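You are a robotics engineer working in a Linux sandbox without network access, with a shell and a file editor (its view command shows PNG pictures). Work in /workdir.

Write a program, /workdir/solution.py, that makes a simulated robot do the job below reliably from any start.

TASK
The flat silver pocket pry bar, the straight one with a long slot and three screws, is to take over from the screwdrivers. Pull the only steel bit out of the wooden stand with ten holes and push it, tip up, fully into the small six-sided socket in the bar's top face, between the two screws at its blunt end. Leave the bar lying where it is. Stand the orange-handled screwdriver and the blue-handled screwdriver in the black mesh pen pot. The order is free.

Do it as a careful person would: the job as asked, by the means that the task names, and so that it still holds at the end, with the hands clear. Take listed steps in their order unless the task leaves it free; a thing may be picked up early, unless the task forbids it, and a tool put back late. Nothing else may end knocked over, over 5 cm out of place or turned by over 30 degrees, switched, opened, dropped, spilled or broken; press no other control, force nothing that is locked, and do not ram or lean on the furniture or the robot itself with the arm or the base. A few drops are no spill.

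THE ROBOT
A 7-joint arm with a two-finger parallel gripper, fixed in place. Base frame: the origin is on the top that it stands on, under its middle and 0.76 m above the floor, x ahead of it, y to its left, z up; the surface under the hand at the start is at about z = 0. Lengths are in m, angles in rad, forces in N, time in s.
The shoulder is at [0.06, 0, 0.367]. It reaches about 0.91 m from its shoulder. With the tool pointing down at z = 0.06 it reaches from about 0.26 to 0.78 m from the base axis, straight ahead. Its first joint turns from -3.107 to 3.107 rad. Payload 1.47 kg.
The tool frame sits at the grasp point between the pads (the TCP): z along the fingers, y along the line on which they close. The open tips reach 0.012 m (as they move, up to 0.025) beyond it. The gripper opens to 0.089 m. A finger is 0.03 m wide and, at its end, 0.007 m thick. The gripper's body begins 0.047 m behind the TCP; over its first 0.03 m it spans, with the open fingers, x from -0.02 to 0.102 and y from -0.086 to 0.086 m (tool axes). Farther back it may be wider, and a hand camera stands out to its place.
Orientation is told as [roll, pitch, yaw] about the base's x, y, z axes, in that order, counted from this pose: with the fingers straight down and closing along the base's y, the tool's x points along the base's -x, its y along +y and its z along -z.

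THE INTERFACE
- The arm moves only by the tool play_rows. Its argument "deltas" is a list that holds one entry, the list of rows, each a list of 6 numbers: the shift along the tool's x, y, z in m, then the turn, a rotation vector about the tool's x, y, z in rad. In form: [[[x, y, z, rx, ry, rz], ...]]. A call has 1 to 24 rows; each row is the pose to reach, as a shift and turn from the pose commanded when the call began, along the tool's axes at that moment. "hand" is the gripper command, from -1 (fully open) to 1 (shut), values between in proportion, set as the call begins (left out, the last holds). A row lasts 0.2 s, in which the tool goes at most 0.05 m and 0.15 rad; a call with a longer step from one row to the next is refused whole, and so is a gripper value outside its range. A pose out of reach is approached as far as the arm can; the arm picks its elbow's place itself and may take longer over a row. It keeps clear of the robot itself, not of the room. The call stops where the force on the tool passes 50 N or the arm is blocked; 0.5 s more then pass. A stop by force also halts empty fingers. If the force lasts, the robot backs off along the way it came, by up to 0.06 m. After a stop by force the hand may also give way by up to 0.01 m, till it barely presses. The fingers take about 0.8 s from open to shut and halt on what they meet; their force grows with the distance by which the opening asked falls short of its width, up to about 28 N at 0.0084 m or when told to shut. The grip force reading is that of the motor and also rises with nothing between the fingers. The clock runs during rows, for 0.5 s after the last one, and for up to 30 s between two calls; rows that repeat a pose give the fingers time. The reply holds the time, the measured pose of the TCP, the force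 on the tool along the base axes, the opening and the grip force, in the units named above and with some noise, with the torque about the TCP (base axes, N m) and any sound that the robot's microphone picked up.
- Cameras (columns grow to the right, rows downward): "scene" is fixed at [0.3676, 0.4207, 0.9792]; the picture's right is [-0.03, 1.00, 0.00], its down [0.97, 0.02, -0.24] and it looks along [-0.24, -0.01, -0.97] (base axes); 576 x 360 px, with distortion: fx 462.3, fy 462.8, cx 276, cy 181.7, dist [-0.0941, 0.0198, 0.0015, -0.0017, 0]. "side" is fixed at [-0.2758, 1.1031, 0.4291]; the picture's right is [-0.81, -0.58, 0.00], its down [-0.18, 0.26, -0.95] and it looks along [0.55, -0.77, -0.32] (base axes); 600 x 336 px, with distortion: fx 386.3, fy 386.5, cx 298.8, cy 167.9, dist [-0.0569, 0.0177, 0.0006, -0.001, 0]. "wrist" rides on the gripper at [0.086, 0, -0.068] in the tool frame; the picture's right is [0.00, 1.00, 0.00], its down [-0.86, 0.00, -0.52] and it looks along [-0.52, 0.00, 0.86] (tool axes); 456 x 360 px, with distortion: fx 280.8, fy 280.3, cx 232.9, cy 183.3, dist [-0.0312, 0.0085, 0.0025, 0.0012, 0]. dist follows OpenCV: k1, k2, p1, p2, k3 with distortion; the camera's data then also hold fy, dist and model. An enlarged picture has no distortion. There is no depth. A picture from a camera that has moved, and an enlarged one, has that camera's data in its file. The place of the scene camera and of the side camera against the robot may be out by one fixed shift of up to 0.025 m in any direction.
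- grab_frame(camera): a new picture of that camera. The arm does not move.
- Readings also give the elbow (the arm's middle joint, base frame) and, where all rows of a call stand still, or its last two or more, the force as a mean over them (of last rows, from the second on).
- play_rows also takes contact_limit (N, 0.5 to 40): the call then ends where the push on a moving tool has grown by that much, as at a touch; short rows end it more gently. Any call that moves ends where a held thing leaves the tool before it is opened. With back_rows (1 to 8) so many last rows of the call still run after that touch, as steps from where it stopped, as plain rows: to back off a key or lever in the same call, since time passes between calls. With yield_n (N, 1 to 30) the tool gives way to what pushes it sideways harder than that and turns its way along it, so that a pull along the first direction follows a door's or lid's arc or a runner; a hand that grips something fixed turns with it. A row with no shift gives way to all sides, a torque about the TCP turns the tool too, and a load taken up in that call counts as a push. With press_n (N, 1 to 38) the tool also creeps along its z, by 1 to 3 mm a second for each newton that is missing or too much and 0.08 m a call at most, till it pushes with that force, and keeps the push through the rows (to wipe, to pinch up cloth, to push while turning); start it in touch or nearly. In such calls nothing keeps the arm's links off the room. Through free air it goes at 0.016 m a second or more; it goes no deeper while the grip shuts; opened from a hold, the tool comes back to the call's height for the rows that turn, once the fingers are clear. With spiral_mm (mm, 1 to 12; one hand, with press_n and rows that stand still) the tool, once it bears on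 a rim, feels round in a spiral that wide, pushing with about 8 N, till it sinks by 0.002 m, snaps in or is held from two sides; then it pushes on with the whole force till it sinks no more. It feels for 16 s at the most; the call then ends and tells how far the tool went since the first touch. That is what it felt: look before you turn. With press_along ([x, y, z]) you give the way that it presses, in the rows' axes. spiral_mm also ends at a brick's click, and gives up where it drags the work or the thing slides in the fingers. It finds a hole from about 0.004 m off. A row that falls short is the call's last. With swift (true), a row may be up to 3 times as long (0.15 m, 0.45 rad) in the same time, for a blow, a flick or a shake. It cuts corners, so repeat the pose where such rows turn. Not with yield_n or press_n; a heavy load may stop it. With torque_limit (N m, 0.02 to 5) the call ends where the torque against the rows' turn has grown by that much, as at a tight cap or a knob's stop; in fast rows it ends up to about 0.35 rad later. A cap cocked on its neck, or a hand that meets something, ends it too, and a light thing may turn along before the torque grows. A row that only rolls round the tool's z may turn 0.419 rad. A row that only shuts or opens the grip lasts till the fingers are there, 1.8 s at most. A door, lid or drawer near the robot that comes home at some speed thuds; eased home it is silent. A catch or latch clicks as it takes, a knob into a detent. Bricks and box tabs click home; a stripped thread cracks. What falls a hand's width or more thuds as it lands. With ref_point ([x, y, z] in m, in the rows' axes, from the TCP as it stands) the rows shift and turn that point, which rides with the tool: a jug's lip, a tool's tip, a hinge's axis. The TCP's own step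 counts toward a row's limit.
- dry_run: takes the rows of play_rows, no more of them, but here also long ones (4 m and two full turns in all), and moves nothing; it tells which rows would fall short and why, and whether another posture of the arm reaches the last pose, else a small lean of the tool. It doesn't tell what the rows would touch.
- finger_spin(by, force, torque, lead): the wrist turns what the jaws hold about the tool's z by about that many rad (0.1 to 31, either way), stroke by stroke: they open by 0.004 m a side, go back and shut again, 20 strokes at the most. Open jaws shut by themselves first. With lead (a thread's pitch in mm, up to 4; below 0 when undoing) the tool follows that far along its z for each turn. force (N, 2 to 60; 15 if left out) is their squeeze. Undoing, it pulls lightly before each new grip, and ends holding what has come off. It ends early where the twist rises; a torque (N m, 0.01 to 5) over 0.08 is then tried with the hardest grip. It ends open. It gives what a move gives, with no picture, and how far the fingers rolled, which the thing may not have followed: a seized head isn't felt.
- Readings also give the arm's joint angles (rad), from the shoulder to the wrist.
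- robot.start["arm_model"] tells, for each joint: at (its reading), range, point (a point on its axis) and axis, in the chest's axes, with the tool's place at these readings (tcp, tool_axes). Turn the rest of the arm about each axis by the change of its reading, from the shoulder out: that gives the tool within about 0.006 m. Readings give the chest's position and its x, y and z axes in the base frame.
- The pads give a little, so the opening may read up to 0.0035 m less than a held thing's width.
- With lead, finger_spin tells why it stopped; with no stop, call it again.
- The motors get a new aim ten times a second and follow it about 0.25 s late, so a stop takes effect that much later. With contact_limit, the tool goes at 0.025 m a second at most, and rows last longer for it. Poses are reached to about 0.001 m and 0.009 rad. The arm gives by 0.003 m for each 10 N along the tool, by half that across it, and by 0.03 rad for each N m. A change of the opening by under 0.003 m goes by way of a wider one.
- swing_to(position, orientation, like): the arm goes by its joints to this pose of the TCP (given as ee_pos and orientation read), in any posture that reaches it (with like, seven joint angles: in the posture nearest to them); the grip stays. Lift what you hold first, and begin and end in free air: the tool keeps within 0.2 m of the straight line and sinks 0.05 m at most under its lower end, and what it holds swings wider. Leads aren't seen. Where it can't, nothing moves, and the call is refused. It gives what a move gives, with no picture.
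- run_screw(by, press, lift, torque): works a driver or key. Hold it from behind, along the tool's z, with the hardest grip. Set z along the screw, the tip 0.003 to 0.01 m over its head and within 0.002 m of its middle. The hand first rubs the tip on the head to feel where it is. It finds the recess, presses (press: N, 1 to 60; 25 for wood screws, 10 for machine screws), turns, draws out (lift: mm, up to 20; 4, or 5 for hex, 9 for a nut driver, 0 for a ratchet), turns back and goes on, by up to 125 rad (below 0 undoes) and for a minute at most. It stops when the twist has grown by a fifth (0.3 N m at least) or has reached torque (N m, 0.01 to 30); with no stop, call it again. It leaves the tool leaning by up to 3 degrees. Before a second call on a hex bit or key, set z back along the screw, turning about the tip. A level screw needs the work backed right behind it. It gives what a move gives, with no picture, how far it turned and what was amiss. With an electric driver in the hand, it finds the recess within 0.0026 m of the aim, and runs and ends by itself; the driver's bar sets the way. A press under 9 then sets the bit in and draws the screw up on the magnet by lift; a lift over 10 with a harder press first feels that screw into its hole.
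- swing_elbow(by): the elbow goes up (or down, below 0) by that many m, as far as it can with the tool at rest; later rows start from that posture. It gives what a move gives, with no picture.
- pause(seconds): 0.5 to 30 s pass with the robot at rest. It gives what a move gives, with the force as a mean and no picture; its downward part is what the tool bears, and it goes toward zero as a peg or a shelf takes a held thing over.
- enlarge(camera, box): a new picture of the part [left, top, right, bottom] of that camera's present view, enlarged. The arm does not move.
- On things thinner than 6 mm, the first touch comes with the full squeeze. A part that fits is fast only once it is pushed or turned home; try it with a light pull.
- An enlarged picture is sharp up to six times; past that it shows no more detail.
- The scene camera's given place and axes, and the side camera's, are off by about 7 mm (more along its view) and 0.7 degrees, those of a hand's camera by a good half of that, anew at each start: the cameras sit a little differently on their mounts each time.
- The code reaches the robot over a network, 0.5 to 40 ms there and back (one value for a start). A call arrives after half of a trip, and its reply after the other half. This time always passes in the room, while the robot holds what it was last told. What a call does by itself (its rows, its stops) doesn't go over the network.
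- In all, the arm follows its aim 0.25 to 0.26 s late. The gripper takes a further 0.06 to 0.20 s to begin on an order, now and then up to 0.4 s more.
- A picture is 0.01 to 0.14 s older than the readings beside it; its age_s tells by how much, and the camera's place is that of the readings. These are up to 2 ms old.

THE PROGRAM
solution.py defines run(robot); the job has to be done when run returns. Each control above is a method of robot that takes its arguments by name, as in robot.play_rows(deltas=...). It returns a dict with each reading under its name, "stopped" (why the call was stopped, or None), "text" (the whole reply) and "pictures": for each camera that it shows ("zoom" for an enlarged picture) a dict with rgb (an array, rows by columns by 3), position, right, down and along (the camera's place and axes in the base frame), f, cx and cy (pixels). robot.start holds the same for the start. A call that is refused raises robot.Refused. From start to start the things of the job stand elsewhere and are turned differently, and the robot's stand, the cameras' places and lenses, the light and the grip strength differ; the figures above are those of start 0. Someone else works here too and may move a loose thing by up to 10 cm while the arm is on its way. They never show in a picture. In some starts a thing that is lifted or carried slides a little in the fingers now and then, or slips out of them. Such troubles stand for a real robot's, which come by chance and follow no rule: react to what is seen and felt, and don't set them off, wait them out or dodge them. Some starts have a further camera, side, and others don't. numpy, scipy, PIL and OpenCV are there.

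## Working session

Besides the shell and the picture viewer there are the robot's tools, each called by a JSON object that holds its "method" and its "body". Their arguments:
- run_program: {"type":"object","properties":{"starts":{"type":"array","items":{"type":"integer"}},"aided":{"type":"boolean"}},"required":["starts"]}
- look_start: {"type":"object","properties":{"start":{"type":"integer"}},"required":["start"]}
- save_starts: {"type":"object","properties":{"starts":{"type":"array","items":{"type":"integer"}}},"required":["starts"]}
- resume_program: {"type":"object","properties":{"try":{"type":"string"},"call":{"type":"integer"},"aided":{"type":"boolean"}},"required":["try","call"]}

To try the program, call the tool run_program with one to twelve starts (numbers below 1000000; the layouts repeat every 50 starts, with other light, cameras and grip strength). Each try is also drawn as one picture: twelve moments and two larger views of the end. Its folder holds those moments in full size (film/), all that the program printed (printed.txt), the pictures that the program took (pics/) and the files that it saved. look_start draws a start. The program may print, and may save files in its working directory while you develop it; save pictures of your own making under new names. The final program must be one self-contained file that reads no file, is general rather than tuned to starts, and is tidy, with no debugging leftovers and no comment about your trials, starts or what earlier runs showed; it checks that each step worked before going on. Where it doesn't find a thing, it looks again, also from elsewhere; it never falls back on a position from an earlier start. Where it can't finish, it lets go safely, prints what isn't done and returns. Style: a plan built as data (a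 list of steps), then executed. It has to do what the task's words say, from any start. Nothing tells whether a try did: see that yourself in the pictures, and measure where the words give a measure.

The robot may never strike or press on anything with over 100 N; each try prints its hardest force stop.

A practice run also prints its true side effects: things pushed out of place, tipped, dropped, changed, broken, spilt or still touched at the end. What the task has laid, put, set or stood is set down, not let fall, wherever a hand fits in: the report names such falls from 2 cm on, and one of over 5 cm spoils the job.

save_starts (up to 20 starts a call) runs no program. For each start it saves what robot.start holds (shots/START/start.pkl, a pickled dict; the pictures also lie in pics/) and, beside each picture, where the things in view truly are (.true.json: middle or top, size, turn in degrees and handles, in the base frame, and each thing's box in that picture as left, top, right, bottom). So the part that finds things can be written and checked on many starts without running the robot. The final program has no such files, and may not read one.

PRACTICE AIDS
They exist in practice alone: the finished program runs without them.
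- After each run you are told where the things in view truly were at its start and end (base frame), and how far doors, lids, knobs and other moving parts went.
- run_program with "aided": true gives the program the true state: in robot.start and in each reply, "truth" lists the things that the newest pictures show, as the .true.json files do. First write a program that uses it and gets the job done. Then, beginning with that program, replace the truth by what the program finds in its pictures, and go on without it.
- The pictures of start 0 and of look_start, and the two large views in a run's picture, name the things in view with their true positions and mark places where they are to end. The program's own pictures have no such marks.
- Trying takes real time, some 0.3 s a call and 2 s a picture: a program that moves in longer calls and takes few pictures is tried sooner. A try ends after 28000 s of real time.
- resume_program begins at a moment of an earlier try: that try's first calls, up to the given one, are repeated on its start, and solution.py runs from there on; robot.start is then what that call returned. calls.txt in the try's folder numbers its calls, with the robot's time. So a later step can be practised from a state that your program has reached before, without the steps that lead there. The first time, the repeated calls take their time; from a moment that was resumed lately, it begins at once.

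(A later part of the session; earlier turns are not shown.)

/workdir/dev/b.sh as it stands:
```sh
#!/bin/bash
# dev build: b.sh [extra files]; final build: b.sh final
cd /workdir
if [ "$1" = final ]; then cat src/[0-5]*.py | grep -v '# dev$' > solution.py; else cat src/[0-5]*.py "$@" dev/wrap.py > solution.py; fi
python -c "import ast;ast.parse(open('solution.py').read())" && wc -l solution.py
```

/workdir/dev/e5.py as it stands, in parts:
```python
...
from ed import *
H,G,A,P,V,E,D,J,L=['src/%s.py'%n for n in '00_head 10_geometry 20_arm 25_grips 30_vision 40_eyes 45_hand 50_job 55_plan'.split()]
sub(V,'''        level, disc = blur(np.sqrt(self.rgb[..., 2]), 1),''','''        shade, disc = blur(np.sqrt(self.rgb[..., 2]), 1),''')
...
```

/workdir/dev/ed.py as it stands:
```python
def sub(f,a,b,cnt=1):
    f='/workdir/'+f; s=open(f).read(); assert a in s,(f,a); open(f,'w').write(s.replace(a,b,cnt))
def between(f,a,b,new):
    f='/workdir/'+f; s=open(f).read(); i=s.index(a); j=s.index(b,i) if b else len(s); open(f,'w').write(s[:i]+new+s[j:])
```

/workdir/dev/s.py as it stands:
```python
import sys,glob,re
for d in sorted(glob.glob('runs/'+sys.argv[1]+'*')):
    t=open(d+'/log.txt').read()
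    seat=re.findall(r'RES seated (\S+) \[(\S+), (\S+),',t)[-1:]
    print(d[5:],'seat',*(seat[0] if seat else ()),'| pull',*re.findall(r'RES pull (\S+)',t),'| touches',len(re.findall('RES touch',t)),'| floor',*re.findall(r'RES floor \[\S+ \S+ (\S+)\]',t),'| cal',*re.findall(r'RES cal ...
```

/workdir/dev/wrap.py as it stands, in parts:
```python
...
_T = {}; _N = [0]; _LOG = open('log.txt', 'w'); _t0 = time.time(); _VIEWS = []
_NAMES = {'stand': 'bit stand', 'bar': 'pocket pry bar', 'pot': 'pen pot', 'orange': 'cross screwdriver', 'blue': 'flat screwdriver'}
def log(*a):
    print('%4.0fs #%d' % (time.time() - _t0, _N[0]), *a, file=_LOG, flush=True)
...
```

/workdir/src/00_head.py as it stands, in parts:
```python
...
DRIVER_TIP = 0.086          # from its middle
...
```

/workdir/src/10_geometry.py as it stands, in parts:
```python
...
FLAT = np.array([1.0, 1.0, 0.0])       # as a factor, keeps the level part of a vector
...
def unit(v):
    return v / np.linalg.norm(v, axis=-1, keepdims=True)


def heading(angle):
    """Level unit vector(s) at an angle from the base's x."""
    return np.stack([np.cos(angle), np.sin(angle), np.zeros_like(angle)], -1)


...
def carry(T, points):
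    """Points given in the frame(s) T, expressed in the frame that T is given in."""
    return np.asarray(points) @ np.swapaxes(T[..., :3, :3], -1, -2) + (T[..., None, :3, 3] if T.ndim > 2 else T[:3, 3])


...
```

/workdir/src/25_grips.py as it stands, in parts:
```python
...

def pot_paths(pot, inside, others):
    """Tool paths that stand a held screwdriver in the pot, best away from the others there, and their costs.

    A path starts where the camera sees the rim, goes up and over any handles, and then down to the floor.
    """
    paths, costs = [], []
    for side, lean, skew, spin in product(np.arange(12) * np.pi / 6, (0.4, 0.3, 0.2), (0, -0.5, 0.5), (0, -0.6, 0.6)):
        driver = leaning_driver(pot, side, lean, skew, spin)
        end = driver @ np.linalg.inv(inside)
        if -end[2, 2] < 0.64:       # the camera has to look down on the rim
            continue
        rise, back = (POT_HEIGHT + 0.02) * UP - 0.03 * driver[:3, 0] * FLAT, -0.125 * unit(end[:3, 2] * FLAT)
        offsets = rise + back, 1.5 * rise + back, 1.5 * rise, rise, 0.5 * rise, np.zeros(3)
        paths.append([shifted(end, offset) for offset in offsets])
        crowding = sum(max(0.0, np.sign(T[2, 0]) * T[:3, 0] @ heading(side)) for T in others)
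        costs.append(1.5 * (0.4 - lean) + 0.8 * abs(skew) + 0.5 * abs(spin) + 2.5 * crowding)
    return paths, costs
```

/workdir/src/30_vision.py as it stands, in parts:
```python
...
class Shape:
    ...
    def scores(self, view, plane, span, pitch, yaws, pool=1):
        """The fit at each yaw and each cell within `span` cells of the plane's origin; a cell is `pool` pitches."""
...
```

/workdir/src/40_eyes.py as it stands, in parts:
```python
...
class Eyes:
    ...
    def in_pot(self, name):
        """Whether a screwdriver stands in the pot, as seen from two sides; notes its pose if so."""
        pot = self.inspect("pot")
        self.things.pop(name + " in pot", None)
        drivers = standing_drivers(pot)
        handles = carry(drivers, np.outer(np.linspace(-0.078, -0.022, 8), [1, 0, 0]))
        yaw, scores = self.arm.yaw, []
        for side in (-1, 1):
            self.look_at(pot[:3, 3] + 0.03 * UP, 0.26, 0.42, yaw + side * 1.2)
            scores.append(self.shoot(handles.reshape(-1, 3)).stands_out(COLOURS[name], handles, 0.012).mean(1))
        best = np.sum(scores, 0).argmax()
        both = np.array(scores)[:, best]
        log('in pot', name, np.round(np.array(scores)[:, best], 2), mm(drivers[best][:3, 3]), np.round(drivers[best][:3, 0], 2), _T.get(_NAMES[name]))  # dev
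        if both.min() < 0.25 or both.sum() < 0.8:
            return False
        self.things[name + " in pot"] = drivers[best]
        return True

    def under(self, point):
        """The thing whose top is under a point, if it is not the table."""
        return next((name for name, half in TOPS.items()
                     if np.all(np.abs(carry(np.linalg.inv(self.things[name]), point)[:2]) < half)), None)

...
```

```bash
cd /workdir; cat > dev/e6.py <<'EOF'
import sys; sys.path.insert(0,'dev')
from ed import *
H,G,A,P,V,E,D,J,L=['src/%s.py'%n for n in '00_head 10_geometry 20_arm 25_grips 30_vision 40_eyes 45_hand 50_job 55_plan'.split()]
sub(P,'''def pot_paths(''','''def crowding(driver, rise, other):
    """The cost of lowering a screwdriver into the pot close to another's shaft, or on the side of its top end."""
    shaft = np.outer(np.linspace(0, DRIVER_TIP, 30), [1, 0, 0])
    swept = np.vstack([carry(driver, shaft) + share * rise for share in np.linspace(0, 1, 30)])
    apart = cdist(swept, carry(other, np.vstack([shaft, -shaft]))).min()
    same_side = -np.sign(other[2, 0]) * other[:3, 0] @ unit(driver[:3, 0] * FLAT)
    return 120 * max(0.0, 0.013 - apart) + 2 * max(0.0, same_side)


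def pot_paths(''')
sub(P,'''        crowding = sum(max(0.0, np.sign(T[2, 0]) * T[:3, 0] @ heading(side)) for T in others)
        costs.append(1.5 * (0.4 - lean) + 0.8 * abs(skew) + 0.5 * abs(spin) + 2.5 * crowding)
''','''        costs.append(1.5 * (0.4 - lean) + 0.8 * abs(skew) + 0.5 * abs(spin)
                     + sum(crowding(driver, rise, other) for other in others))
''')
s=open(E).read(); i=s.index('        best = np.sum(scores, 0).argmax()'); k=s.index('    def under(')
s=s[:i]+'''        scores, total = np.array(scores), np.sum(scores, 0)
        log('in pot', name, np.round(scores[:, total.argmax()], 2), _T.get(_NAMES[name]))  # dev
        if total.max() < 0.8 or scores[:, total.argmax()].min() < 0.25:
            return False
        steepness = np.abs(drivers[:, 2, 0])        # left to itself, a screwdriver leans as far as the pot lets it
        self.things[name + " in pot"] = drivers[(total - 8 * steepness).argmax()]
        return True

'''+s[k:]
open(E,'w').write(s)
EOF
python dev/e6.py; dev/b.sh; grep -n -B3 -A3 REFUSED runs/039_start61/log.txt | cut -c1-250
```

```text
1639 solution.py
431- 488s #77    play_rows {} t=319.4 [34.1, 405.1, 44.2] w=6.4 F [-0.24, 0.11, 0.1] 
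432- 489s #77    play_rows {} t=321.9 [34.2, 405.1, 89.2] w=6.4 F [-0.4, 0.6, 0.9] 
433- 494s #77    swing_to {} t=326.9 [54.2, 441.3, 102.2] w=6.4 F [0.1, 0.0, -0.3] 
434: 494s #77 REFUSED swing_to it found no way there; nothing moved
435: 494s #77 REFUSED swing_to it found no way there; nothing moved
436: 494s #77 REFUSED swing_to it found no way there; nothing moved
437: 495s #77 REFUSED swing_to it found no way there; nothing moved
438: 495s #77 REFUSED swing_to it found no way there; nothing moved
439- 498s #77    swing_to {} t=331.7 [35.5, 446.5, 91.7] w=6.4 F [0.1, 0.2, 0.1] 
440- 499s #77    play_rows {'contact_limit': 4.0} t=333.2 [35.9, 446.7, 66.7] w=6.4 F [0.7, 0.4, -0.3] 
441- 502s #77    play_rows {'contact_limit': 2.5} t=338.2 [35.3, 446.9, 46.7] w=6.4 F [-0.4, -0.3, 0.4] stopped in row 22: the force on the tool changed by as much as was asked; the commanded po
```

{"method": "run_program", "body": {"starts": [70,71,72,73,74,75,76,77,78,80,82,84]}}

```text
start 70: the program ran to its end; ended at 312 s after 219 calls; force stops 0; side effects: none; picture: runs/040_start70/film.png
truly, at the start (base frame, m): size fifteen star bit middle [0.296, 0.34, 0.023], turned -45.0 degrees; pry bar side socket top [0.536, 0.387, 0.003], turned -137.0 degrees; cross screwdriver middle [0.655, 0.435, 0.011], turned 6.0 degrees; pen pot middle [0.441, 0.11, 0.049], turned 58.0 degrees; flat screwdriver middle [0.487, 0.04, 0.011], turned 43.0 degrees; bit stand middle [0.305, 0.331, 0.01], turned -135.0 degrees; cross bit middle [0.48, 0.335, 0.006], turned -137.0 degrees; pocket pry bar middle [0.497, 0.352, 0.004], turned -137.0 degrees; flat bit middle [0.505, 0.359, 0.006], turned -137.0 degrees; pry bar cover plate middle [0.506, 0.36, 0.008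], turned -137.0 degrees
truly, at the end (base frame, m): size fifteen star bit middle [0.537, 0.388, 0.015], turned -66.0 degrees; pry bar side socket top [0.537, 0.388, 0.003], turned -138.0 degrees; cross screwdriver middle [0.436, 0.12, 0.078], turned -52.0 degrees; pen pot middle [0.441, 0.111, 0.049], turned 58.0 degrees; flat screwdriver middle [0.436, 0.1, 0.079], turned 89.0 degrees; wristwatch middle [0.588, 0.062, 0.005], turned -138.0 degrees; torch middle [0.659, 0.006, 0.022], turned -131.0 degrees; tip-end screw middle [0.462, 0.32, 0.007], turned -138.0 degrees; cross bit middle [0.481, 0.337, 0.006], turned -138.0 degrees; threadlocker cap middle [0.569, -0.187, 0.067], turned -125.0 degrees; magnetic bit handle middle [0.254, -0.091, 0.011], turned -44.0 degrees; pocket pry bar middle [0.498, 0.353, 0.004], turned -138.0 degrees; flat bit middle [0.506, 0.36, 0.006], turned -138.0 degrees; pry bar cover plate middle [0.507, 0.361, 0.008], turned -138.0 degrees; bit stand middle [0.306, 0.331, 0.01], turned -135.0 degrees; threadlocker stick middle [0.569, -0.187, 0.034], turned -125.0 degrees
truly, parts that move: calliper slide slides from 0 (shut) to 100 (open) mm: -0 at the start, -0 to -0 on the way, -0 at the end
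real 388s, 64 pictures

start 71: the program ran to its end; ended at 372 s after 261 calls; force stops 0; side effects: none; picture: runs/040_start71/film.png
truly, at the start (base frame, m): size fifteen star bit middle [0.001, 0.4, 0.023], turned 0.0 degrees; pry bar side socket top [0.136, 0.603, 0.003], turned -92.0 degrees; cross screwdriver middle [0.256, 0.675, 0.011], turned -43.0 degrees; pen pot middle [0.286, 0.274, 0.049], turned 90.0 degrees; flat screwdriver middle [0.244, 0.448, 0.011], turned -136.0 degrees; threadlocker cap middle [0.535, 0.22, 0.067], turned -80.0 degrees; threadlocker stick middle [0.535, 0.22, 0.034], turned -80.0 degrees; torch middle [0.494, 0.42, 0.022], turned -86.0 degrees; wristwatch middle [0.404, 0.41, 0.005], turned -93.0 degrees; tin lid middle [0.42, -0.05, 0.057], turned -90.0 degrees; magnetic bit handle middle [0.244, 0.065, 0.011], turned 1.0 degrees; lever-lid tin middle [0.42, -0.05, 0.029], turned -90.0 degrees
truly, at the end (base frame, m): size fifteen star bit middle [0.136, 0.603, 0.015], turned -20.0 degrees; pry bar side socket top [0.136, 0.603, 0.003], turned -92.0 degrees; cross screwdriver middle [0.275, 0.264, 0.078], turned -1.0 degrees; pen pot middle [0.285, 0.274, 0.049], turned 90.0 degrees; flat screwdriver middle [0.307, 0.262, 0.082], turned -64.0 degrees; wristwatch middle [0.404, 0.41, 0.005], turned -93.0 degrees; threadlocker cap middle [0.535, 0.22, 0.067], turned -80.0 degrees; torch middle [0.494, 0.42, 0.022], turned -86.0 degrees; threadlocker stick middle [0.535, 0.22, 0.034], turned -80.0 degrees; magnetic bit handle middle [0.244, 0.065, 0.011], turned 1.0 degrees; tip-end screw middle [0.133, 0.502, 0.007], turned -92.0 degrees; cross bit middle [0.133, 0.527, 0.006], turned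 -92.0 degrees; bit stand middle [0.014, 0.4, 0.01], turned -90.0 degrees; pocket pry bar middle [0.134, 0.551, 0.004], turned -92.0 degrees; flat bit middle [0.135, 0.562, 0.006], turned -92.0 degrees; pry bar cover plate middle [0.135, 0.563, 0.008], turned -92.0 degrees
stand the orange screwdriver in the pot: the fingers did not get the orange
stand the blue screwdriver in the pot: a move ended short: stopped in row 2: the held thing left the tool; the commanded pose is now the measured one
real 445s, 75 pictures

start 72: the program ran to its end; ended at 415 s after 278 calls; force stops 0; side effects: none; picture: runs/040_start72/film.png
truly, at the start (base frame, m): size fifteen star bit middle [-0.009, 0.35, 0.023], turned 0.0 degrees; pry bar side socket top [0.127, 0.553, 0.003], turned -92.0 degrees; cross screwdriver middle [0.216, 0.659, 0.011], turned 151.0 degrees; pen pot middle [0.186, 0.27, 0.049], turned 13.0 degrees; flat screwdriver middle [0.254, 0.326, 0.011], turned -109.0 degrees; cross bit middle [0.124, 0.476, 0.006], turned -92.0 degrees; pry bar cover plate middle [0.126, 0.512, 0.008], turned -92.0 degrees; flat bit middle [0.126, 0.511, 0.006], turned -92.0 degrees; pocket pry bar middle [0.125, 0.5, 0.004], turned -92.0 degrees; bit stand middle [0.004, 0.35, 0.01], turned -90.0 degrees
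truly, at the end (base frame, m): size fifteen star bit middle [0.127, 0.553, 0.015], turned -21.0 degrees; pry bar side socket top [0.127, 0.553, 0.003], turned -94.0 degrees; cross screwdriver middle [0.177, 0.267, 0.077], turned 30.0 degrees; pen pot middle [0.186, 0.27, 0.049], turned 13.0 degrees; flat screwdriver middle [0.196, 0.261, 0.079], turned 176.0 degrees; tip-end screw middle [0.121, 0.452, 0.007], turned -94.0 degrees; bit stand middle [0.004, 0.35, 0.01], turned -90.0 degrees; wristwatch middle [0.394, 0.36, 0.005], turned -93.0 degrees; cross bit middle [0.123, 0.477, 0.006], turned -94.0 degrees; pocket pry bar middle [0.124, 0.501, 0.004], turned -94.0 degrees; flat bit middle [0.125, 0.511, 0.006], turned -94.0 degrees; pry bar cover plate middle [0.125, 0.512, 0.008], turned -94.0 degrees; magnetic bit handle middle [0.244, 0.015, 0.011], turned 1.0 degrees; torch middle [0.484, 0.37, 0.022], turned -86.0 degrees; threadlocker cap middle [0.535, 0.17, 0.067], turned -80.0 degrees; threadlocker stick middle [0.535, 0.17, 0.034], turned -80.0 degrees
seat the bit in the pry bar's socket: the bit has shifted in the fingers
real 463s, 74 pictures

start 73: the program ran to its end; ended at 357 s after 242 calls; force stops 0; side effects: none; picture: runs/040_start73/film.png
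truly, at the start (base frame, m): size fifteen star bit middle [0.125, 0.45, 0.023], turned 0.0 degrees; pry bar side socket top [0.26, 0.653, 0.003], turned -92.0 degrees; cross screwdriver middle [0.36, 0.714, 0.011], turned -46.0 degrees; pen pot middle [0.416, 0.383, 0.049], turned 71.0 degrees; flat screwdriver middle [0.332, 0.542, 0.011], turned 106.0 degrees; bit stand middle [0.138, 0.45, 0.01], turned -90.0 degrees; cross bit middle [0.257, 0.576, 0.006], turned -92.0 degrees; pocket pry bar middle [0.258, 0.6, 0.004], turned -92.0 degrees; pry bar cover plate middle [0.259, 0.612, 0.008], turned -92.0 degrees; flat bit middle [0.259, 0.611, 0.006], turned -92.0 degrees; threadlocker cap middle [0.535, 0.27, 0.067], turned -80.0 degrees
truly, at the end (base frame, m): size fifteen star bit middle [0.26, 0.652, 0.015], turned -24.0 degrees; pry bar side socket top [0.26, 0.652, 0.003], turned -93.0 degrees; cross screwdriver middle [0.423, 0.375, 0.077], turned 118.0 degrees; pen pot middle [0.416, 0.383, 0.049], turned 71.0 degrees; flat screwdriver middle [0.403, 0.382, 0.079], turned -23.0 degrees; threadlocker cap middle [0.535, 0.27, 0.067], turned -80.0 degrees; threadlocker stick middle [0.535, 0.27, 0.034], turned -80.0 degrees; wristwatch middle [0.528, 0.46, 0.005], turned -93.0 degrees; torch middle [0.618, 0.47, 0.022], turned -86.0 degrees; cross bit middle [0.256, 0.576, 0.006], turned -93.0 degrees; pocket pry bar middle [0.257, 0.6, 0.004], turned -93.0 degrees; bunch of keys middle [0.548, 0.64, 0.003], turned -60.0 degrees; flat bit middle [0.258, 0.611, 0.006], turned -93.0 degrees; pry bar cover plate middle [0.258, 0.612, 0.008], turned -93.0 degrees; bit stand middle [0.138, 0.45, 0.01], turned -90.0 degrees; coin middle [0.633, 0.615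, 0.001], turned -90.0 degrees
real 418s, 66 pictures

start 74: the program ran to its end; ended at 352 s after 266 calls; force stops 0; side effects: none; picture: runs/040_start74/film.png
truly, at the start (base frame, m): size fifteen star bit middle [0.43, 0.55, 0.023], turned 180.0 degrees; pry bar side socket top [0.294, 0.347, 0.003], turned 88.0 degrees; cross screwdriver middle [0.345, 0.181, 0.011], turned 15.0 degrees; pen pot middle [0.288, 0.624, 0.049], turned 88.0 degrees; flat screwdriver middle [0.131, 0.624, 0.011], turned 66.0 degrees; pry bar cover plate middle [0.295, 0.388, 0.008], turned 88.0 degrees; flat bit middle [0.295, 0.389, 0.006], turned 88.0 degrees; pocket pry bar middle [0.296, 0.4, 0.004], turned 88.0 degrees; cross bit middle [0.297, 0.424, 0.006], turned 88.0 degrees; bunch of keys middle [0.007, 0.36, 0.003], turned 120.0 degrees; wallet middle [-0.023, 0.23, 0.009], turned 97.0 degrees; coin middle [-0.078, 0.385, 0.001], turned 90.0 degrees; wristwatch middle [0.027, 0.54, 0.005], turned 87.0 degrees; coin middle [-0.088, 0.345, 0.001], turned 90.0 degrees; torch middle [-0.063, 0.53, 0.022], turned 94.0 degrees
truly, at the end (base frame, m): size fifteen star bit middle [0.294, 0.348, 0.015], turned 160.0 degrees; pry bar side socket top [0.294, 0.348, 0.003], turned 88.0 degrees; cross screwdriver middle [0.278, 0.625, 0.077], turned -27.0 degrees; pen pot middle [0.288, 0.624, 0.049], turned 87.0 degrees; flat screwdriver middle [0.298, 0.628, 0.078], turned -177.0 degrees; bit stand middle [0.417, 0.55, 0.01], turned 90.0 degrees; tip-end screw middle [0.298, 0.45, 0.007], turned 88.0 degrees; cross bit middle [0.297, 0.425, 0.006], turned 88.0 degrees; pocket pry bar middle [0.296, 0.401, 0.004], turned 88.0 degrees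; magnetic bit handle middle [0.206, 0.885, 0.011], turned -179.0 degrees; flat bit middle [0.296, 0.39, 0.006], turned 88.0 degrees; pry bar cover plate middle [0.296, 0.389, 0.008], turned 88.0 degrees; wristwatch middle [0.027, 0.54, 0.005], turned 87.0 degrees; threadlocker cap middle [-0.085, 0.73, 0.067], turned 100.0 degrees; torch middle [-0.063, 0.53, 0.022], turned 94.0 degrees
truly, parts that move: calliper slide slides from 0 (shut) to 100 (open) mm: -0 at the start, -0 to -0 on the way, -0 at the end; kitchen scale tare button slides from 0 (shut) to 2 (open) mm: -0 at the start, -0 to -0 on the way, -0 at the end
stand the orange screwdriver in the pot: the orange is not where it was
real 450s, 87 pictures

start 75: the program ran to its end; ended at 446 s after 302 calls; force stops 0; side effects: none; picture: runs/040_start75/film.png
truly, at the start (base frame, m): size fifteen star bit middle [0.0, 0.4, 0.023], turned 0.0 degrees; pry bar side socket top [0.135, 0.603, 0.003], turned -92.0 degrees; cross screwdriver middle [0.231, 0.716, 0.011], turned -46.0 degrees; pen pot middle [0.239, 0.319, 0.049], turned -76.0 degrees; flat screwdriver middle [0.258, 0.475, 0.011], turned 85.0 degrees; bit stand middle [0.013, 0.4, 0.01], turned -90.0 degrees; cross bit middle [0.132, 0.526, 0.006], turned -92.0 degrees; pocket pry bar middle [0.133, 0.55, 0.004], turned -92.0 degrees; pry bar cover plate middle [0.134, 0.562, 0.008], turned -92.0 degrees; flat bit middle [0.134, 0.561, 0.006], turned -92.0 degrees
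truly, at the end (base frame, m): size fifteen star bit middle [0.135, 0.603, 0.015], turned -19.0 degrees; pry bar side socket top [0.135, 0.603, 0.003], turned -92.0 degrees; cross screwdriver middle [0.244, 0.311, 0.077], turned 109.0 degrees; pen pot middle [0.239, 0.319, 0.049], turned -75.0 degrees; flat screwdriver middle [0.225, 0.317, 0.08], turned -24.0 degrees; wristwatch middle [0.403, 0.41, 0.005], turned -93.0 degrees; tip-end screw middle [0.132, 0.502, 0.007], turned -92.0 degrees; cross bit middle [0.133, 0.527, 0.006], turned -92.0 degrees; bit stand middle [0.014, 0.4, 0.01], turned -90.0 degrees; torch middle [0.493, 0.42, 0.022], turned -86.0 degrees; pocket pry bar middle [0.133, 0.551, 0.004], turned -92.0 degrees; threadlocker cap middle [0.535, 0.22, 0.067], turned -80.0 degrees; flat bit middle [0.134, 0.562, 0.006], turned -92.0 degrees; pry bar cover plate middle [0.134, 0.563, 0.008], turned -92.0 degrees; magnetic bit handle middle [0.244, 0.065, 0.011], turned 1.0 degrees; threadlocker stick middle [0.535, 0.22, 0.034], turned -80.0 degrees
truly, parts that move: calliper slide slides from 0 (shut) to 100 (open) mm: -0 at the start, -0 to -0 on the way, -0 at the end
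stand the blue screwdriver in the pot: a swing was stopped: the held thing left the tool; the commanded pose is now the measured one
real 487s, 84 pictures

start 76: the program ran to its end; ended at 348 s after 232 calls; force stops 0; side effects: none; picture: runs/040_start76/film.png
truly, at the start (base frame, m): size fifteen star bit middle [0.082, 0.35, 0.023], turned 0.0 degrees; pry bar side socket top [0.218, 0.553, 0.003], turned -92.0 degrees; cross screwdriver middle [0.091, 0.745, 0.011], turned 174.0 degrees; pen pot middle [0.182, 0.309, 0.049], turned -176.0 degrees; flat screwdriver middle [0.297, 0.616, 0.011], turned 97.0 degrees; bit stand middle [0.095, 0.35, 0.01], turned -90.0 degrees; cross bit middle [0.215, 0.476, 0.006], turned -92.0 degrees; pry bar cover plate middle [0.216, 0.512, 0.008], turned -92.0 degrees; pocket pry bar middle [0.216, 0.5, 0.004], turned -92.0 degrees; flat bit middle [0.216, 0.511, 0.006], turned -92.0 degrees
truly, at the end (base frame, m): pry bar side socket top [0.218, 0.553, 0.003], turned -86.0 degrees; cross screwdriver middle [0.185, 0.301, 0.077], turned 120.0 degrees; pen pot middle [0.182, 0.31, 0.049], turned -176.0 degrees; flat screwdriver middle [0.168, 0.31, 0.081], turned -36.0 degrees; bit stand middle [0.095, 0.35, 0.01], turned -90.0 degrees; pocket pry bar middle [0.222, 0.5, 0.004], turned -86.0 degrees; pry bar cover plate middle [0.221, 0.512, 0.008], turned -86.0 degrees; wristwatch middle [0.485, 0.36, 0.005], turned -93.0 degrees; magnetic bit handle middle [0.244, 0.015, 0.011], turned 1.0 degrees; threadlocker cap middle [0.535, 0.17, 0.067], turned -80.0 degrees
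truly, parts that move: calliper slide slides from 0 (shut) to 100 (open) mm: -0 at the start, -0 to -0 on the way, -0 at the end; kitchen scale tare button slides from 0 (shut) to 2 (open) mm: -0 at the start, -0 to -0 on the way, -0 at the end
real 387s, 64 pictures

start 77: the program ran to its end; ended at 358 s after 246 calls; force stops 0; side effects: none; picture: runs/040_start77/film.png
truly, at the start (base frame, m): size fifteen star bit middle [0.203, 0.35, 0.023], turned 0.0 degrees; pry bar side socket top [0.339, 0.553, 0.003], turned -92.0 degrees; cross screwdriver middle [0.195, 0.625, 0.011], turned -176.0 degrees; pen pot middle [0.4, 0.212, 0.049], turned 102.0 degrees; flat screwdriver middle [0.491, 0.633, 0.011], turned -14.0 degrees; bit stand middle [0.216, 0.35, 0.01], turned -90.0 degrees; cross bit middle [0.336, 0.476, 0.006], turned -92.0 degrees; pocket pry bar middle [0.337, 0.5, 0.004], turned -92.0 degrees; pry bar cover plate middle [0.338, 0.512, 0.008], turned -92.0 degrees; flat bit middle [0.338, 0.511, 0.006], turned -92.0 degrees
truly, at the end (base frame, m): size fifteen star bit middle [0.339, 0.553, 0.015], turned -21.0 degrees; pry bar side socket top [0.339, 0.553, 0.003], turned -92.0 degrees; cross screwdriver middle [0.393, 0.219, 0.077], turned -24.0 degrees; pen pot middle [0.4, 0.212, 0.049], turned 102.0 degrees; flat screwdriver middle [0.403, 0.2, 0.079], turned 119.0 degrees; threadlocker cap middle [0.535, 0.17, 0.067], turned -80.0 degrees; threadlocker stick middle [0.535, 0.17, 0.034], turned -80.0 degrees; bit stand middle [0.216, 0.35, 0.01], turned -90.0 degrees; wristwatch middle [0.606, 0.36, 0.005], turned -93.0 degrees; tin lid middle [0.42, -0.1, 0.057], turned -90.0 degrees; magnetic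 bit handle middle [0.244, 0.015, 0.011], turned 1.0 degrees; lever-lid tin middle [0.42, -0.1, 0.029], turned -90.0 degrees; cross bit middle [0.335, 0.477, 0.006], turned -92.0 degrees; torch middle [0.696, 0.37, 0.022], turned -86.0 degrees; pocket pry bar middle [0.336, 0.501, 0.004], turned -92.0 degrees; flat bit middle [0.337, 0.512, 0.006], turned -92.0 degrees
truly, parts that move: calliper slide slides from 0 (shut) to 100 (open) mm: -0 at the start, -0 to -0 on the way, -0 at the end
real 413s, 66 pictures

start 78: the program ran to its end; ended at 400 s after 284 calls; force stops 0; side effects: none; picture: runs/040_start78/film.png
truly, at the start (base frame, m): size fifteen star bit middle [0.004, 0.4, 0.023], turned 0.0 degrees; pry bar side socket top [0.139, 0.603, 0.003], turned -92.0 degrees; cross screwdriver middle [0.154, 0.7, 0.011], turned -155.0 degrees; pen pot middle [0.136, 0.377, 0.049], turned 23.0 degrees; flat screwdriver middle [0.311, 0.715, 0.011], turned 92.0 degrees; bit stand middle [0.017, 0.4, 0.01], turned -90.0 degrees; cross bit middle [0.136, 0.526, 0.006], turned -92.0 degrees; pocket pry bar middle [0.137, 0.55, 0.004], turned -92.0 degrees; pry bar cover plate middle [0.138, 0.562, 0.008], turned -92.0 degrees; flat bit middle [0.138, 0.561, 0.006], turned -92.0 degrees
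truly, at the end (base frame, m): pry bar side socket top [0.14, 0.604, 0.003], turned -95.0 degrees; cross screwdriver middle [0.145, 0.376, 0.078], turned 156.0 degrees; pen pot middle [0.136, 0.377, 0.049], turned 23.0 degrees; flat screwdriver middle [0.125, 0.375, 0.078], turned -3.0 degrees; tip-end screw middle [0.13, 0.503, 0.007], turned -95.0 degrees; bit stand middle [0.016, 0.4, 0.01], turned -90.0 degrees; pocket pry bar middle [0.135, 0.551, 0.004], turned -95.0 degrees; pry bar cover plate middle [0.136, 0.563, 0.008], turned -95.0 degrees; flat bit middle [0.136, 0.562, 0.006], turned -95.0 degrees; wristwatch middle [0.407, 0.41, 0.005], turned -93.0 degrees; magnetic bit handle middle [0.244, 0.065, 0.011], turned 1.0 degrees
truly, parts that move: calliper slide slides from 0 (shut) to 100 (open) mm: -0 at the start, -0 to -0 on the way, -0 at the end
stand the orange screwdriver in the pot: a swing was stopped: the held thing left the tool; the commanded pose is now the measured one
stand the blue screwdriver in the pot: the blue slipped out of the fingers
real 448s, 83 pictures

start 80: the program ran to its end; ended at 380 s after 265 calls; force stops 0; side effects: none; picture: runs/040_start80/film.png
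truly, at the start (base frame, m): pry bar side socket top [0.151, 0.653, 0.003], turned -92.0 degrees; cross screwdriver middle [0.137, 0.781, 0.011], turned -99.0 degrees; pen pot middle [0.254, 0.35, 0.049], turned -159.0 degrees; flat screwdriver middle [0.327, 0.777, 0.011], turned 62.0 degrees; bit stand middle [0.029, 0.45, 0.01], turned -90.0 degrees
truly, at the end (base frame, m): pry bar side socket top [0.15, 0.653, 0.003], turned -93.0 degrees; cross screwdriver middle [0.26, 0.341, 0.077], turned 117.0 degrees; pen pot middle [0.254, 0.349, 0.049], turned -159.0 degrees; flat screwdriver middle [0.245, 0.357, 0.079], turned -56.0 degrees; wristwatch middle [0.419, 0.46, 0.005], turned -93.0 degrees; tip-end screw middle [0.145, 0.551, 0.007], turned -93.0 degrees; threadlocker cap middle [0.535, 0.27, 0.067], turned -80.0 degrees; cross bit middle [0.146, 0.576, 0.006], turned -93.0 degrees; torch middle [0.509, 0.47, 0.022], turned -86.0 degrees; bit stand middle [0.028, 0.45, 0.01], turned -90.0 degrees; magnetic bit handle middle [0.244, 0.115, 0.011], turned 1.0 degrees; threadlocker stick middle [0.535, 0.27, 0.034], turned -80.0 degrees; pocket pry bar middle [0.148, 0.6, 0.004], turned -93.0 degrees; pry bar cover plate middle [0.148, 0.612, 0.008], turned -93.0 degrees; bunch of keys middle [0.439, 0.64, 0.003], turned -60.0 degrees
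truly, parts that move: calliper slide slides from 0 (shut) to 100 (open) mm: -0 at the start, -0 to -0 on the way, -0 at the end; kitchen scale tare button slides from 0 (shut) to 2 (open) mm: -0 at the start, -0 to -0 on the way, -0 at the end
stand the orange screwdriver in the pot: a swing was stopped: the held thing left the tool; the commanded pose is now the measured one
real 455s, 76 pictures

start 82: the program ran to its end; ended at 365 s after 237 calls; force stops 0; side effects: none; picture: runs/040_start82/film.png
truly, at the start (base frame, m): size fifteen star bit middle [0.226, 0.269, 0.023], turned -45.0 degrees; pry bar side socket top [0.466, 0.316, 0.003], turned -137.0 degrees; cross screwdriver middle [0.588, 0.336, 0.011], turned 144.0 degrees; pen pot middle [0.327, 0.067, 0.049], turned -106.0 degrees; flat screwdriver middle [0.48, 0.234, 0.011], turned 62.0 degrees; pry bar cover plate middle [0.436, 0.288, 0.008], turned -137.0 degrees; flat bit middle [0.435, 0.288, 0.006], turned -137.0 degrees; cross bit middle [0.41, 0.264, 0.006], turned -137.0 degrees; pocket pry bar middle [0.427, 0.28, 0.004], turned -137.0 degrees; bit stand middle [0.235, 0.26, 0.01], turned -135.0 degrees
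truly, at the end (base frame, m): size fifteen star bit middle [0.466, 0.316, 0.015], turned -65.0 degrees; pry bar side socket top [0.466, 0.316, 0.003], turned -137.0 degrees; cross screwdriver middle [0.323, 0.057, 0.077], turned 64.0 degrees; pen pot middle [0.326, 0.066, 0.049], turned -106.0 degrees; flat screwdriver middle [0.323, 0.078, 0.079], turned -98.0 degrees; wristwatch middle [0.518, -0.009, 0.005], turned -138.0 degrees; tip-end screw middle [0.391, 0.247, 0.007], turned -137.0 degrees; cross bit middle [0.41, 0.264, 0.006], turned -137.0 degrees; bit stand middle [0.234, 0.26, 0.01], turned -135.0 degrees; pocket pry bar middle [0.427, 0.28, 0.004], turned -137.0 degrees; flat bit middle [0.435, 0.288, 0.006], turned -137.0 degrees; pry bar cover plate middle [0.436, 0.288, 0.008], turned -137.0 degrees; torch middle [0.589, -0.066, 0.022], turned -131.0 degrees; notch screw middle [0.455, 0.304, 0.007], turned -137.0 degrees; magnetic bit handle middle [0.183, -0.162, 0.011], turned -44.0 degrees; socket-end screw middle [0.472, 0.322, 0.007], turned -137.0 degrees
real 409s, 64 pictures

start 84: the program ran to its end; ended at 359 s after 273 calls; force stops 0; side effects: none; picture: runs/040_start84/film.png
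truly, at the start (base frame, m): size fifteen star bit middle [0.136, -0.642, 0.023], turned 45.0 degrees; pry bar side socket top [0.089, -0.403, 0.003], turned -47.0 degrees; cross screwdriver middle [0.05, -0.288, 0.011], turned 144.0 degrees; pen pot middle [0.294, -0.6, 0.049], turned -25.0 degrees; flat screwdriver middle [0.362, -0.395, 0.011], turned -43.0 degrees; torch middle [0.47, -0.279, 0.022], turned -41.0 degrees; coin middle [0.378, -0.166, 0.001], turned -45.0 degrees; coin middle [0.357, -0.131, 0.001], turned -45.0 degrees; bunch of keys middle [0.301, -0.208, 0.003], turned -15.0 degrees; wristwatch middle [0.414, -0.35, 0.005], turned -48.0 degrees; wallet middle [0.23, -0.095, 0.009], turned -38.0 degrees; threadlocker cap middle [0.647, -0.385, 0.067], turned -35.0 degrees; threadlocker stick middle [0.647, -0.385, 0.034], turned -35.0 degrees
truly, at the end (base frame, m): size fifteen star bit middle [0.09, -0.403, 0.015], turned 24.0 degrees; pry bar side socket top [0.09, -0.403, 0.003], turned -47.0 degrees; cross screwdriver middle [0.304, -0.6, 0.077], turned -174.0 degrees; pen pot middle [0.294, -0.599, 0.049], turned -25.0 degrees; flat screwdriver middle [0.282, -0.599, 0.079], turned 25.0 degrees; bit stand middle [0.145, -0.633, 0.01], turned -45.0 degrees; tip-end screw middle [0.159, -0.477, 0.007], turned -47.0 degrees; cross bit middle [0.142, -0.459, 0.006], turned -47.0 degrees; pocket pry bar middle [0.126, -0.441, 0.004], turned -47.0 degrees; pry bar cover plate middle [0.117, -0.433, 0.008], turned -47.0 degrees; wristwatch middle [0.414, -0.35, 0.005], turned -48.0 degrees; magnetic bit handle middle [0.551, -0.701, 0.011], turned 46.0 degrees; torch middle [0.47, -0.279, 0.022], turned -41.0 degrees
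truly, parts that move: calliper slide slides from 0 (shut) to 100 (open) mm: -0 at the start, -0 to -0 on the way, -0 at the end
stand the orange screwdriver in the pot: the orange slipped out of the fingers
real 454s, 96 pictures
```

```bash
cd /workdir && python dev/s.py 040 2>&1 | head -120; ls runs | tail -15
```

```text
040_start70 seat 0.80 -0.2 0.0 | pull 1.26 | touches 1 | floor -1.0 0.4 | cal 4 36 0.3 | pot 0.5/0.65 0.6/0.5  
040_start71 seat 0.69 -0.0 -0.0 | pull 2.25 | touches 1 | floor 1.3 | cal 4 37 0.6 | pot 0.68/0.64 0.49/0.72  
040_start72 seat 0.74 -0.2 0.0 | pull 1.41 | touches 1 | floor 0.4 0.3 | cal 4 36 0.4 | pot 0.64/0.56 0.71/0.45  
040_start73 seat 0.84 -0.1 0.0 | pull 0.52 | touches 1 | floor -0.1 0.4 | cal 4 36 0.4 | pot 0.61/0.68 0.76/0.64  
040_start74 seat 0.78 -0.2 0.0 | pull 1.44 | touches 1 | floor -1.2 0.0 | cal 4 36 0.4 | pot 0.58/0.64 0.68/0.67  
040_start75 seat 0.75 -0.1 0.0 | pull 3.00 | touches 1 | floor -0.5 2.3 | cal 4 36 0.4 | pot 0.58/0.56 0.68/0.72  REFUSED
040_start76 seat 0.71 -0.1 0.1 | pull 1.52 | touches 1 | floor -1.7 -0.1 | cal 4 38 0.6 | pot 0.66/0.5 0.67/0.56  
040_start77 seat 0.76 -0.1 0.0 | pull 1.21 | touches 1 | floor -0.7 -1.1 | cal 4 38 0.5 | pot 0.56/0.61 0.61/0.45  
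040_start78 seat 0.78 -0.3 -0.0 | pull 2.16 | touches 1 | floor 0.3 0.8 | cal 4 36 0.3 | pot 0.59/0.68 0.48/0.64  
040_start80 seat 0.67 -0.0 -0.0 | pull 1.85 | touches 1 | floor 0.1 0.7 | cal 4 37 0.5 | pot 0.69/0.65 0.58/0.66  
040_start82 seat 0.74 -0.1 0.0 | pull 1.06 | touches 1 | floor -0.9 -1.1 | cal 4 36 0.4 | pot 0.68/0.4 0.63/0.62  
040_start84 seat 0.79 -0.1 0.0 | pull 1.22 | touches 1 | floor -0.9 1.9 | cal 4 38 0.6 | pot 0.65/0.41 0.61/0.64  
039_start64
039_start65
039_start67
040_start70
040_start71
040_start72
040_start73
040_start74
040_start75
040_start76
040_start77
040_start78
040_start80
040_start82
040_start84
```

```bash
cd /workdir && cat runs/040_start71/printed.txt | cut -c1-220 | tail -80; ls runs/040_start71 runs/040_start71/film
```

```text
stand the orange screwdriver in the pot: the fingers did not get the orange
stand the blue screwdriver in the pot: a move ended short: stopped in row 2: the held thing left the tool; the commanded pose is now the measured one
real 445s, 75 pictures
runs/040_start71:
calls.txt
film
film.png
log.txt
path.pkl
pics
printed.txt
solution.py
v001.png
v002.png
v003.png
v004.png
v005.png
v006.png
v007.png
v008.png
v009.png
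v010.png
v011.png
v012.png
v013.png
v014.png
v015.png
v016.png
v017.png
v018.png
v019.png
v020.png
v021.png
v022.png
v023.png
v024.png
v025.png
v026.png
v027.png
v028.png
v029.png
v030.png
v031.png
v032.png
v033.png
v034.png
v035.png
v036.png
v037.png
v038.png
v039.png
v040.png
v041.png
v042.png
v043.png
v044.png
v045.png
v046.png
v047.png
v048.png
v049.png
v050.png
v051.png
v052.png
v053.png
v054.png
v055.png
v056.png
v057.png
v058.png
v059.png
v060.png
v061.png
v062.png
v063.png
v064.png
v065.png
v066.png
v067.png
v068.png
v069.png
v070.png
v071.png
v072.png
v073.png
v074.png
v075.png
views.pkl

runs/040_start71/film:
00_0s.png
01_26s.png
02_42s.png
03_68s.png
04_91s.png
05_110s.png
06_138s.png
07_163s.png
08_202s.png
09_253s.png
10_298s.png
11_372s.png
```

```bash
cd /workdir && cat runs/040_start71/log.txt | cut -c1-200 | tail -70; tail -30 runs/040_start71/calls.txt | cut -c1-220
```

```text
 363s #55    pause {} t=286.1 [226.8, 417.2, 188.0] w=42.3 F [0.15, -0.01, -0.04] 
 366s #56 S blue wrist 56 r=0.04 p=0.0015 | 0.66 [244.5, 448.4, 11.5] -136.1
 368s #57 S blue wrist 57 r=0.018 p=0.001 | 0.69 [244.5, 448.3, 11.5] -136.0
 369s #57 S bar wrist 56 r=0.04 p=0.0015 | 0.56 [135.1, 550.1, 9.5] 88.3
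 369s #57    play_rows {'hand': 0.05617977528089879} t=288.2 [226.8, 417.2, 188.0] w=42.3 F [0.13, 0.1, -0.36] 
 370s #57    swing_to {} t=290.8 [309.6, 501.1, 137.0] w=42.3 F [-0.2, -0.6, 0.1] 
 371s #57    swing_to {} t=293.3 [311.1, 513.3, 81.5] w=42.3 F [-0.1, -0.5, -0.6] 
 372s #57    pause {} t=294.3 [310.9, 513.5, 81.8] w=42.3 F [-0.29, 0.11, 0.33] 
 373s #58 S Hblue wrist 58 r=0.006 p=0.0007 | 0.70 [244.3, 447.9, 11.5] -136.1
 374s #58    play_rows {'contact_limit': 4.0} t=297.7 [288.2, 490.9, 29.6] w=42.3 F [0.3, -0.1, 0.1] 
 375s #58    play_rows {'hand': 1.0} t=299.2 [289.0, 490.8, 30.5] w=26.0 F [-0.01, 0.11, -0.04] 
 376s #58    play_rows {} t=300.3 [289.0, 490.8, 30.5] w=26.0 F [-0.1, 0.15, 0.06] 
 377s #58    play_rows {} t=302.8 [288.5, 491.2, 74.6] w=26.0 F [0.0, -0.4, -0.9] 
 383s #58    swing_to {} t=308.8 [232.2, 363.7, 273.3] w=26.0 F [0.4, 1.4, 0.1] 
 384s #58    pause {} t=309.8 [232.0, 363.8, 273.0] w=26.0 F [-0.02, 0.23, -0.6] 
 386s #59 S RIM wrist 59 r=0.006 p=0.0007 | 0.46 [287.1, 273.5, 98.0] 0.0
 386s #59 RES pot way [ 0.37 -0.63 -0.68] [array([ 0.56,  0.1 , -0.83])] 0.97
 387s #59    play_rows {} t=311.2 [233.0, 359.8, 333.2] w=0.2 F [0.2, 0.6, 0.2]  heard: thud
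 387s #59    play_rows {} t=312.0 [236.4, 355.5, 332.9] w=0.2 F [0.6, 0.1, 0.2] stopped in row 2: the held thing left the tool; the commanded pose is now the measured one
 387s #59 SNAG a move ended short: stopped in row 2: the held thing left the tool; the commanded pose is now the measured one
 388s #59    pause {} t=313.0 [235.7, 355.8, 332.7] w=0.2 F [-0.07, -0.18, 0.13] 
 390s #59    swing_to {} t=316.3 [319.3, 276.1, 304.9] w=0.2 F [0.4, -0.4, -0.8] 
 390s #59    pause {} t=317.3 [319.2, 275.7, 304.4] w=0.2 F [0.21, 0.34, -0.09] 
 392s #60 S pot wrist 60 r=0.04 p=0.0015 | 0.31 [283.4, 274.6, 98.0] 0.0
 394s #61 S pot wrist 61 r=0.018 p=0.001 | 0.47 [285.0, 275.0, 98.0] 0.0
 394s #61 S blue wrist 60 r=0.04 p=0.0015 | 0.17 [273.7, 318.4, 11.5] 125.5
 396s #61 S blue wrist 60 r=0.14 p=0.002 | 0.39 [323.0, 247.9, 11.5] -56.4 | 0.22 [271.5, 234.3, 11.5] -108.8
 399s #62 S blue wrist 62 r=0.018 p=0.001 | 0.37 [324.5, 246.3, 11.5] -56.5
 401s #62    swing_to {} t=321.5 [274.9, 292.5, 297.8] w=0.2 F [-0.4, -0.5, 0.0] 
 401s #62    pause {} t=322.5 [274.9, 292.9, 297.3] w=0.2 F [-0.06, -0.14, 0.09] 
 405s #63    swing_to {} t=325.7 [278.0, 274.1, 298.1] w=0.2 F [0.2, 0.2, -0.1] 
 406s #63    swing_to {} t=328.5 [280.7, 256.1, 297.5] w=0.2 F [0.4, -0.5, -0.8] 
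 406s #63    pause {} t=329.5 [280.7, 256.1, 297.5] w=0.2 F [-0.16, -0.1, 0.03] 
 407s #64 in pot blue [0.78 0.53] None
 408s #64    play_rows {'hand': 0.3258426966292135} t=331.1 [280.7, 256.1, 297.4] w=29.9 F [-0.1, -0.23, 0.02] 
 410s #64    swing_to {} t=333.7 [239.1, 426.4, 252.0] w=29.9 F [-0.3, -0.5, -0.5] 
 410s #64    swing_to {} t=335.0 [96.7, 562.8, 136.4] w=29.9 F [-0.3, -0.7, -0.1] 
 411s #64    pause {} t=336.0 [96.7, 562.8, 136.6] w=29.9 F [-0.14, -0.08, 0.0] 
 412s #65 S bar wrist 65 r=0.04 p=0.0015 | 0.71 [134.9, 551.6, 9.5] 88.1
 414s #66 S bar wrist 66 r=0.018 p=0.001 | 0.72 [134.6, 551.7, 9.5] 88.0
 415s #66 S BAR_DETAILS wrist 66 r=0.018 p=0.0006 | 0.60 [134.5, 550.3, 9.5] 87.8
 416s #66 S BAR_DETAILS wrist 66 r=0.018 p=0.0006 | 0.23 [132.3, 554.2, 9.5] -95.0
 419s #66    swing_to {} t=340.6 [136.2, 603.8, 80.0] w=29.9 F [0.0, 0.4, 0.2] 
 419s #66    pause {} t=341.6 [136.2, 603.7, 79.9] w=29.9 F [-0.13, -0.01, -0.04] 
 421s #67 S BLUNT_END wrist 67 r=0.007 p=0.00025 | 0.58 [136.8, 603.3, 9.5] 87.8
 421s #67 S MOUTH wrist 67 r=0.0006 p=0.00012 | 0.58 [136.5, 603.3, 9.5] 87.7
 421s #67 S STAR wrist 67 r=0.005 p=0.00012 | 0.69 [136.5, 603.4, 27.8] -1.8
 421s #67 RES seated 0.69 [-0.0, -0.0, -0.0] None
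 422s #67    swing_to {} t=344.1 [278.8, 308.9, 304.9] w=29.9 F [-0.6, -0.3, 1.2] 
 422s #67    pause {} t=345.1 [278.6, 309.3, 304.6] w=29.9 F [-0.13, -0.16, 0.21] 
 424s #68 S stand wrist 68 r=0.04 p=0.0015 | 0.81 [14.2, 400.0, 19.0] 90.0
 424s #68 S pot wrist 68 r=0.04 p=0.0015 | 0.50 [285.8, 274.6, 98.0] 0.0
 426s #69 S pot wrist 69 r=0.018 p=0.001 | 0.50 [285.8, 274.7, 98.0] 0.0
 428s #69    swing_to {} t=349.5 [270.6, 288.5, 302.4] w=29.9 F [0.3, 0.3, 0.4] 
 429s #69    swing_to {} t=353.0 [266.6, 268.4, 298.3] w=29.9 F [0.4, -1.0, -0.2] 
 429s #69    pause {} t=354.0 [266.6, 268.4, 298.2] w=29.9 F [0.04, 0.21, 0.14] 
 432s #70    swing_to {} t=357.2 [285.1, 268.7, 298.1] w=29.9 F [0.2, 0.7, 0.3] 
 433s #70    swing_to {} t=360.0 [304.2, 268.5, 298.3] w=29.9 F [-0.3, 0.5, -0.5] 
 433s #70    pause {} t=361.0 [304.1, 268.4, 298.3] w=29.9 F [0.0, -0.09, -0.03] 
 435s #71 in pot orange [0.68 0.64] None
 436s #71    swing_to {} t=362.6 [251.4, 274.7, 304.8] w=29.9 F [-1.3, 0.2, 0.5] 
 436s #71    pause {} t=363.6 [251.6, 274.6, 304.8] w=29.9 F [0.13, -0.2, -0.02] 
 437s #72 S pot wrist 72 r=0.04 p=0.0015 | 0.34 [285.4, 274.9, 98.0] 0.0
 439s #73 S pot wrist 73 r=0.018 p=0.001 | 0.47 [284.9, 275.0, 98.0] 0.0
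 440s #73    swing_to {} t=365.5 [294.8, 257.5, 297.7] w=29.9 F [-0.6, -0.1, 0.4] 
 440s #73    pause {} t=366.5 [294.5, 257.7, 297.9] w=29.9 F [-0.19, -0.06, 0.13] 
 443s #74    swing_to {} t=369.8 [295.1, 292.0, 297.5] w=29.9 F [-0.2, 0.3, 0.5] 
 443s #74    pause {} t=370.8 [295.1, 292.0, 297.6] w=29.9 F [-0.11, 0.06, 0.18] 
 445s #75 in pot blue [0.49 0.72] None
 445s #75    play_rows {} t=371.6 [295.1, 292.0, 297.6] w=29.9 F [-0.12, -0.01, 0.0] 
232 335.0 s swing_to
233 336.0 s pause
234 336.0 s enlarge
235 336.3 s enlarge
236 340.6 s swing_to
237 341.6 s pause
238 341.6 s enlarge
239 344.1 s swing_to
240 345.1 s pause
241 345.1 s enlarge
242 345.3 s enlarge
243 349.5 s swing_to
244 353.0 s swing_to
245 354.0 s pause
246 354.0 s enlarge
247 357.2 s swing_to
248 360.0 s swing_to
249 361.0 s pause
250 361.0 s enlarge
251 362.6 s swing_to
252 363.6 s pause
253 363.6 s enlarge
254 363.6 s enlarge
255 365.5 s swing_to
256 366.5 s pause
257 366.5 s enlarge
258 369.8 s swing_to
259 370.8 s pause
260 370.8 s enlarge
261 371.6 s play_rows
```

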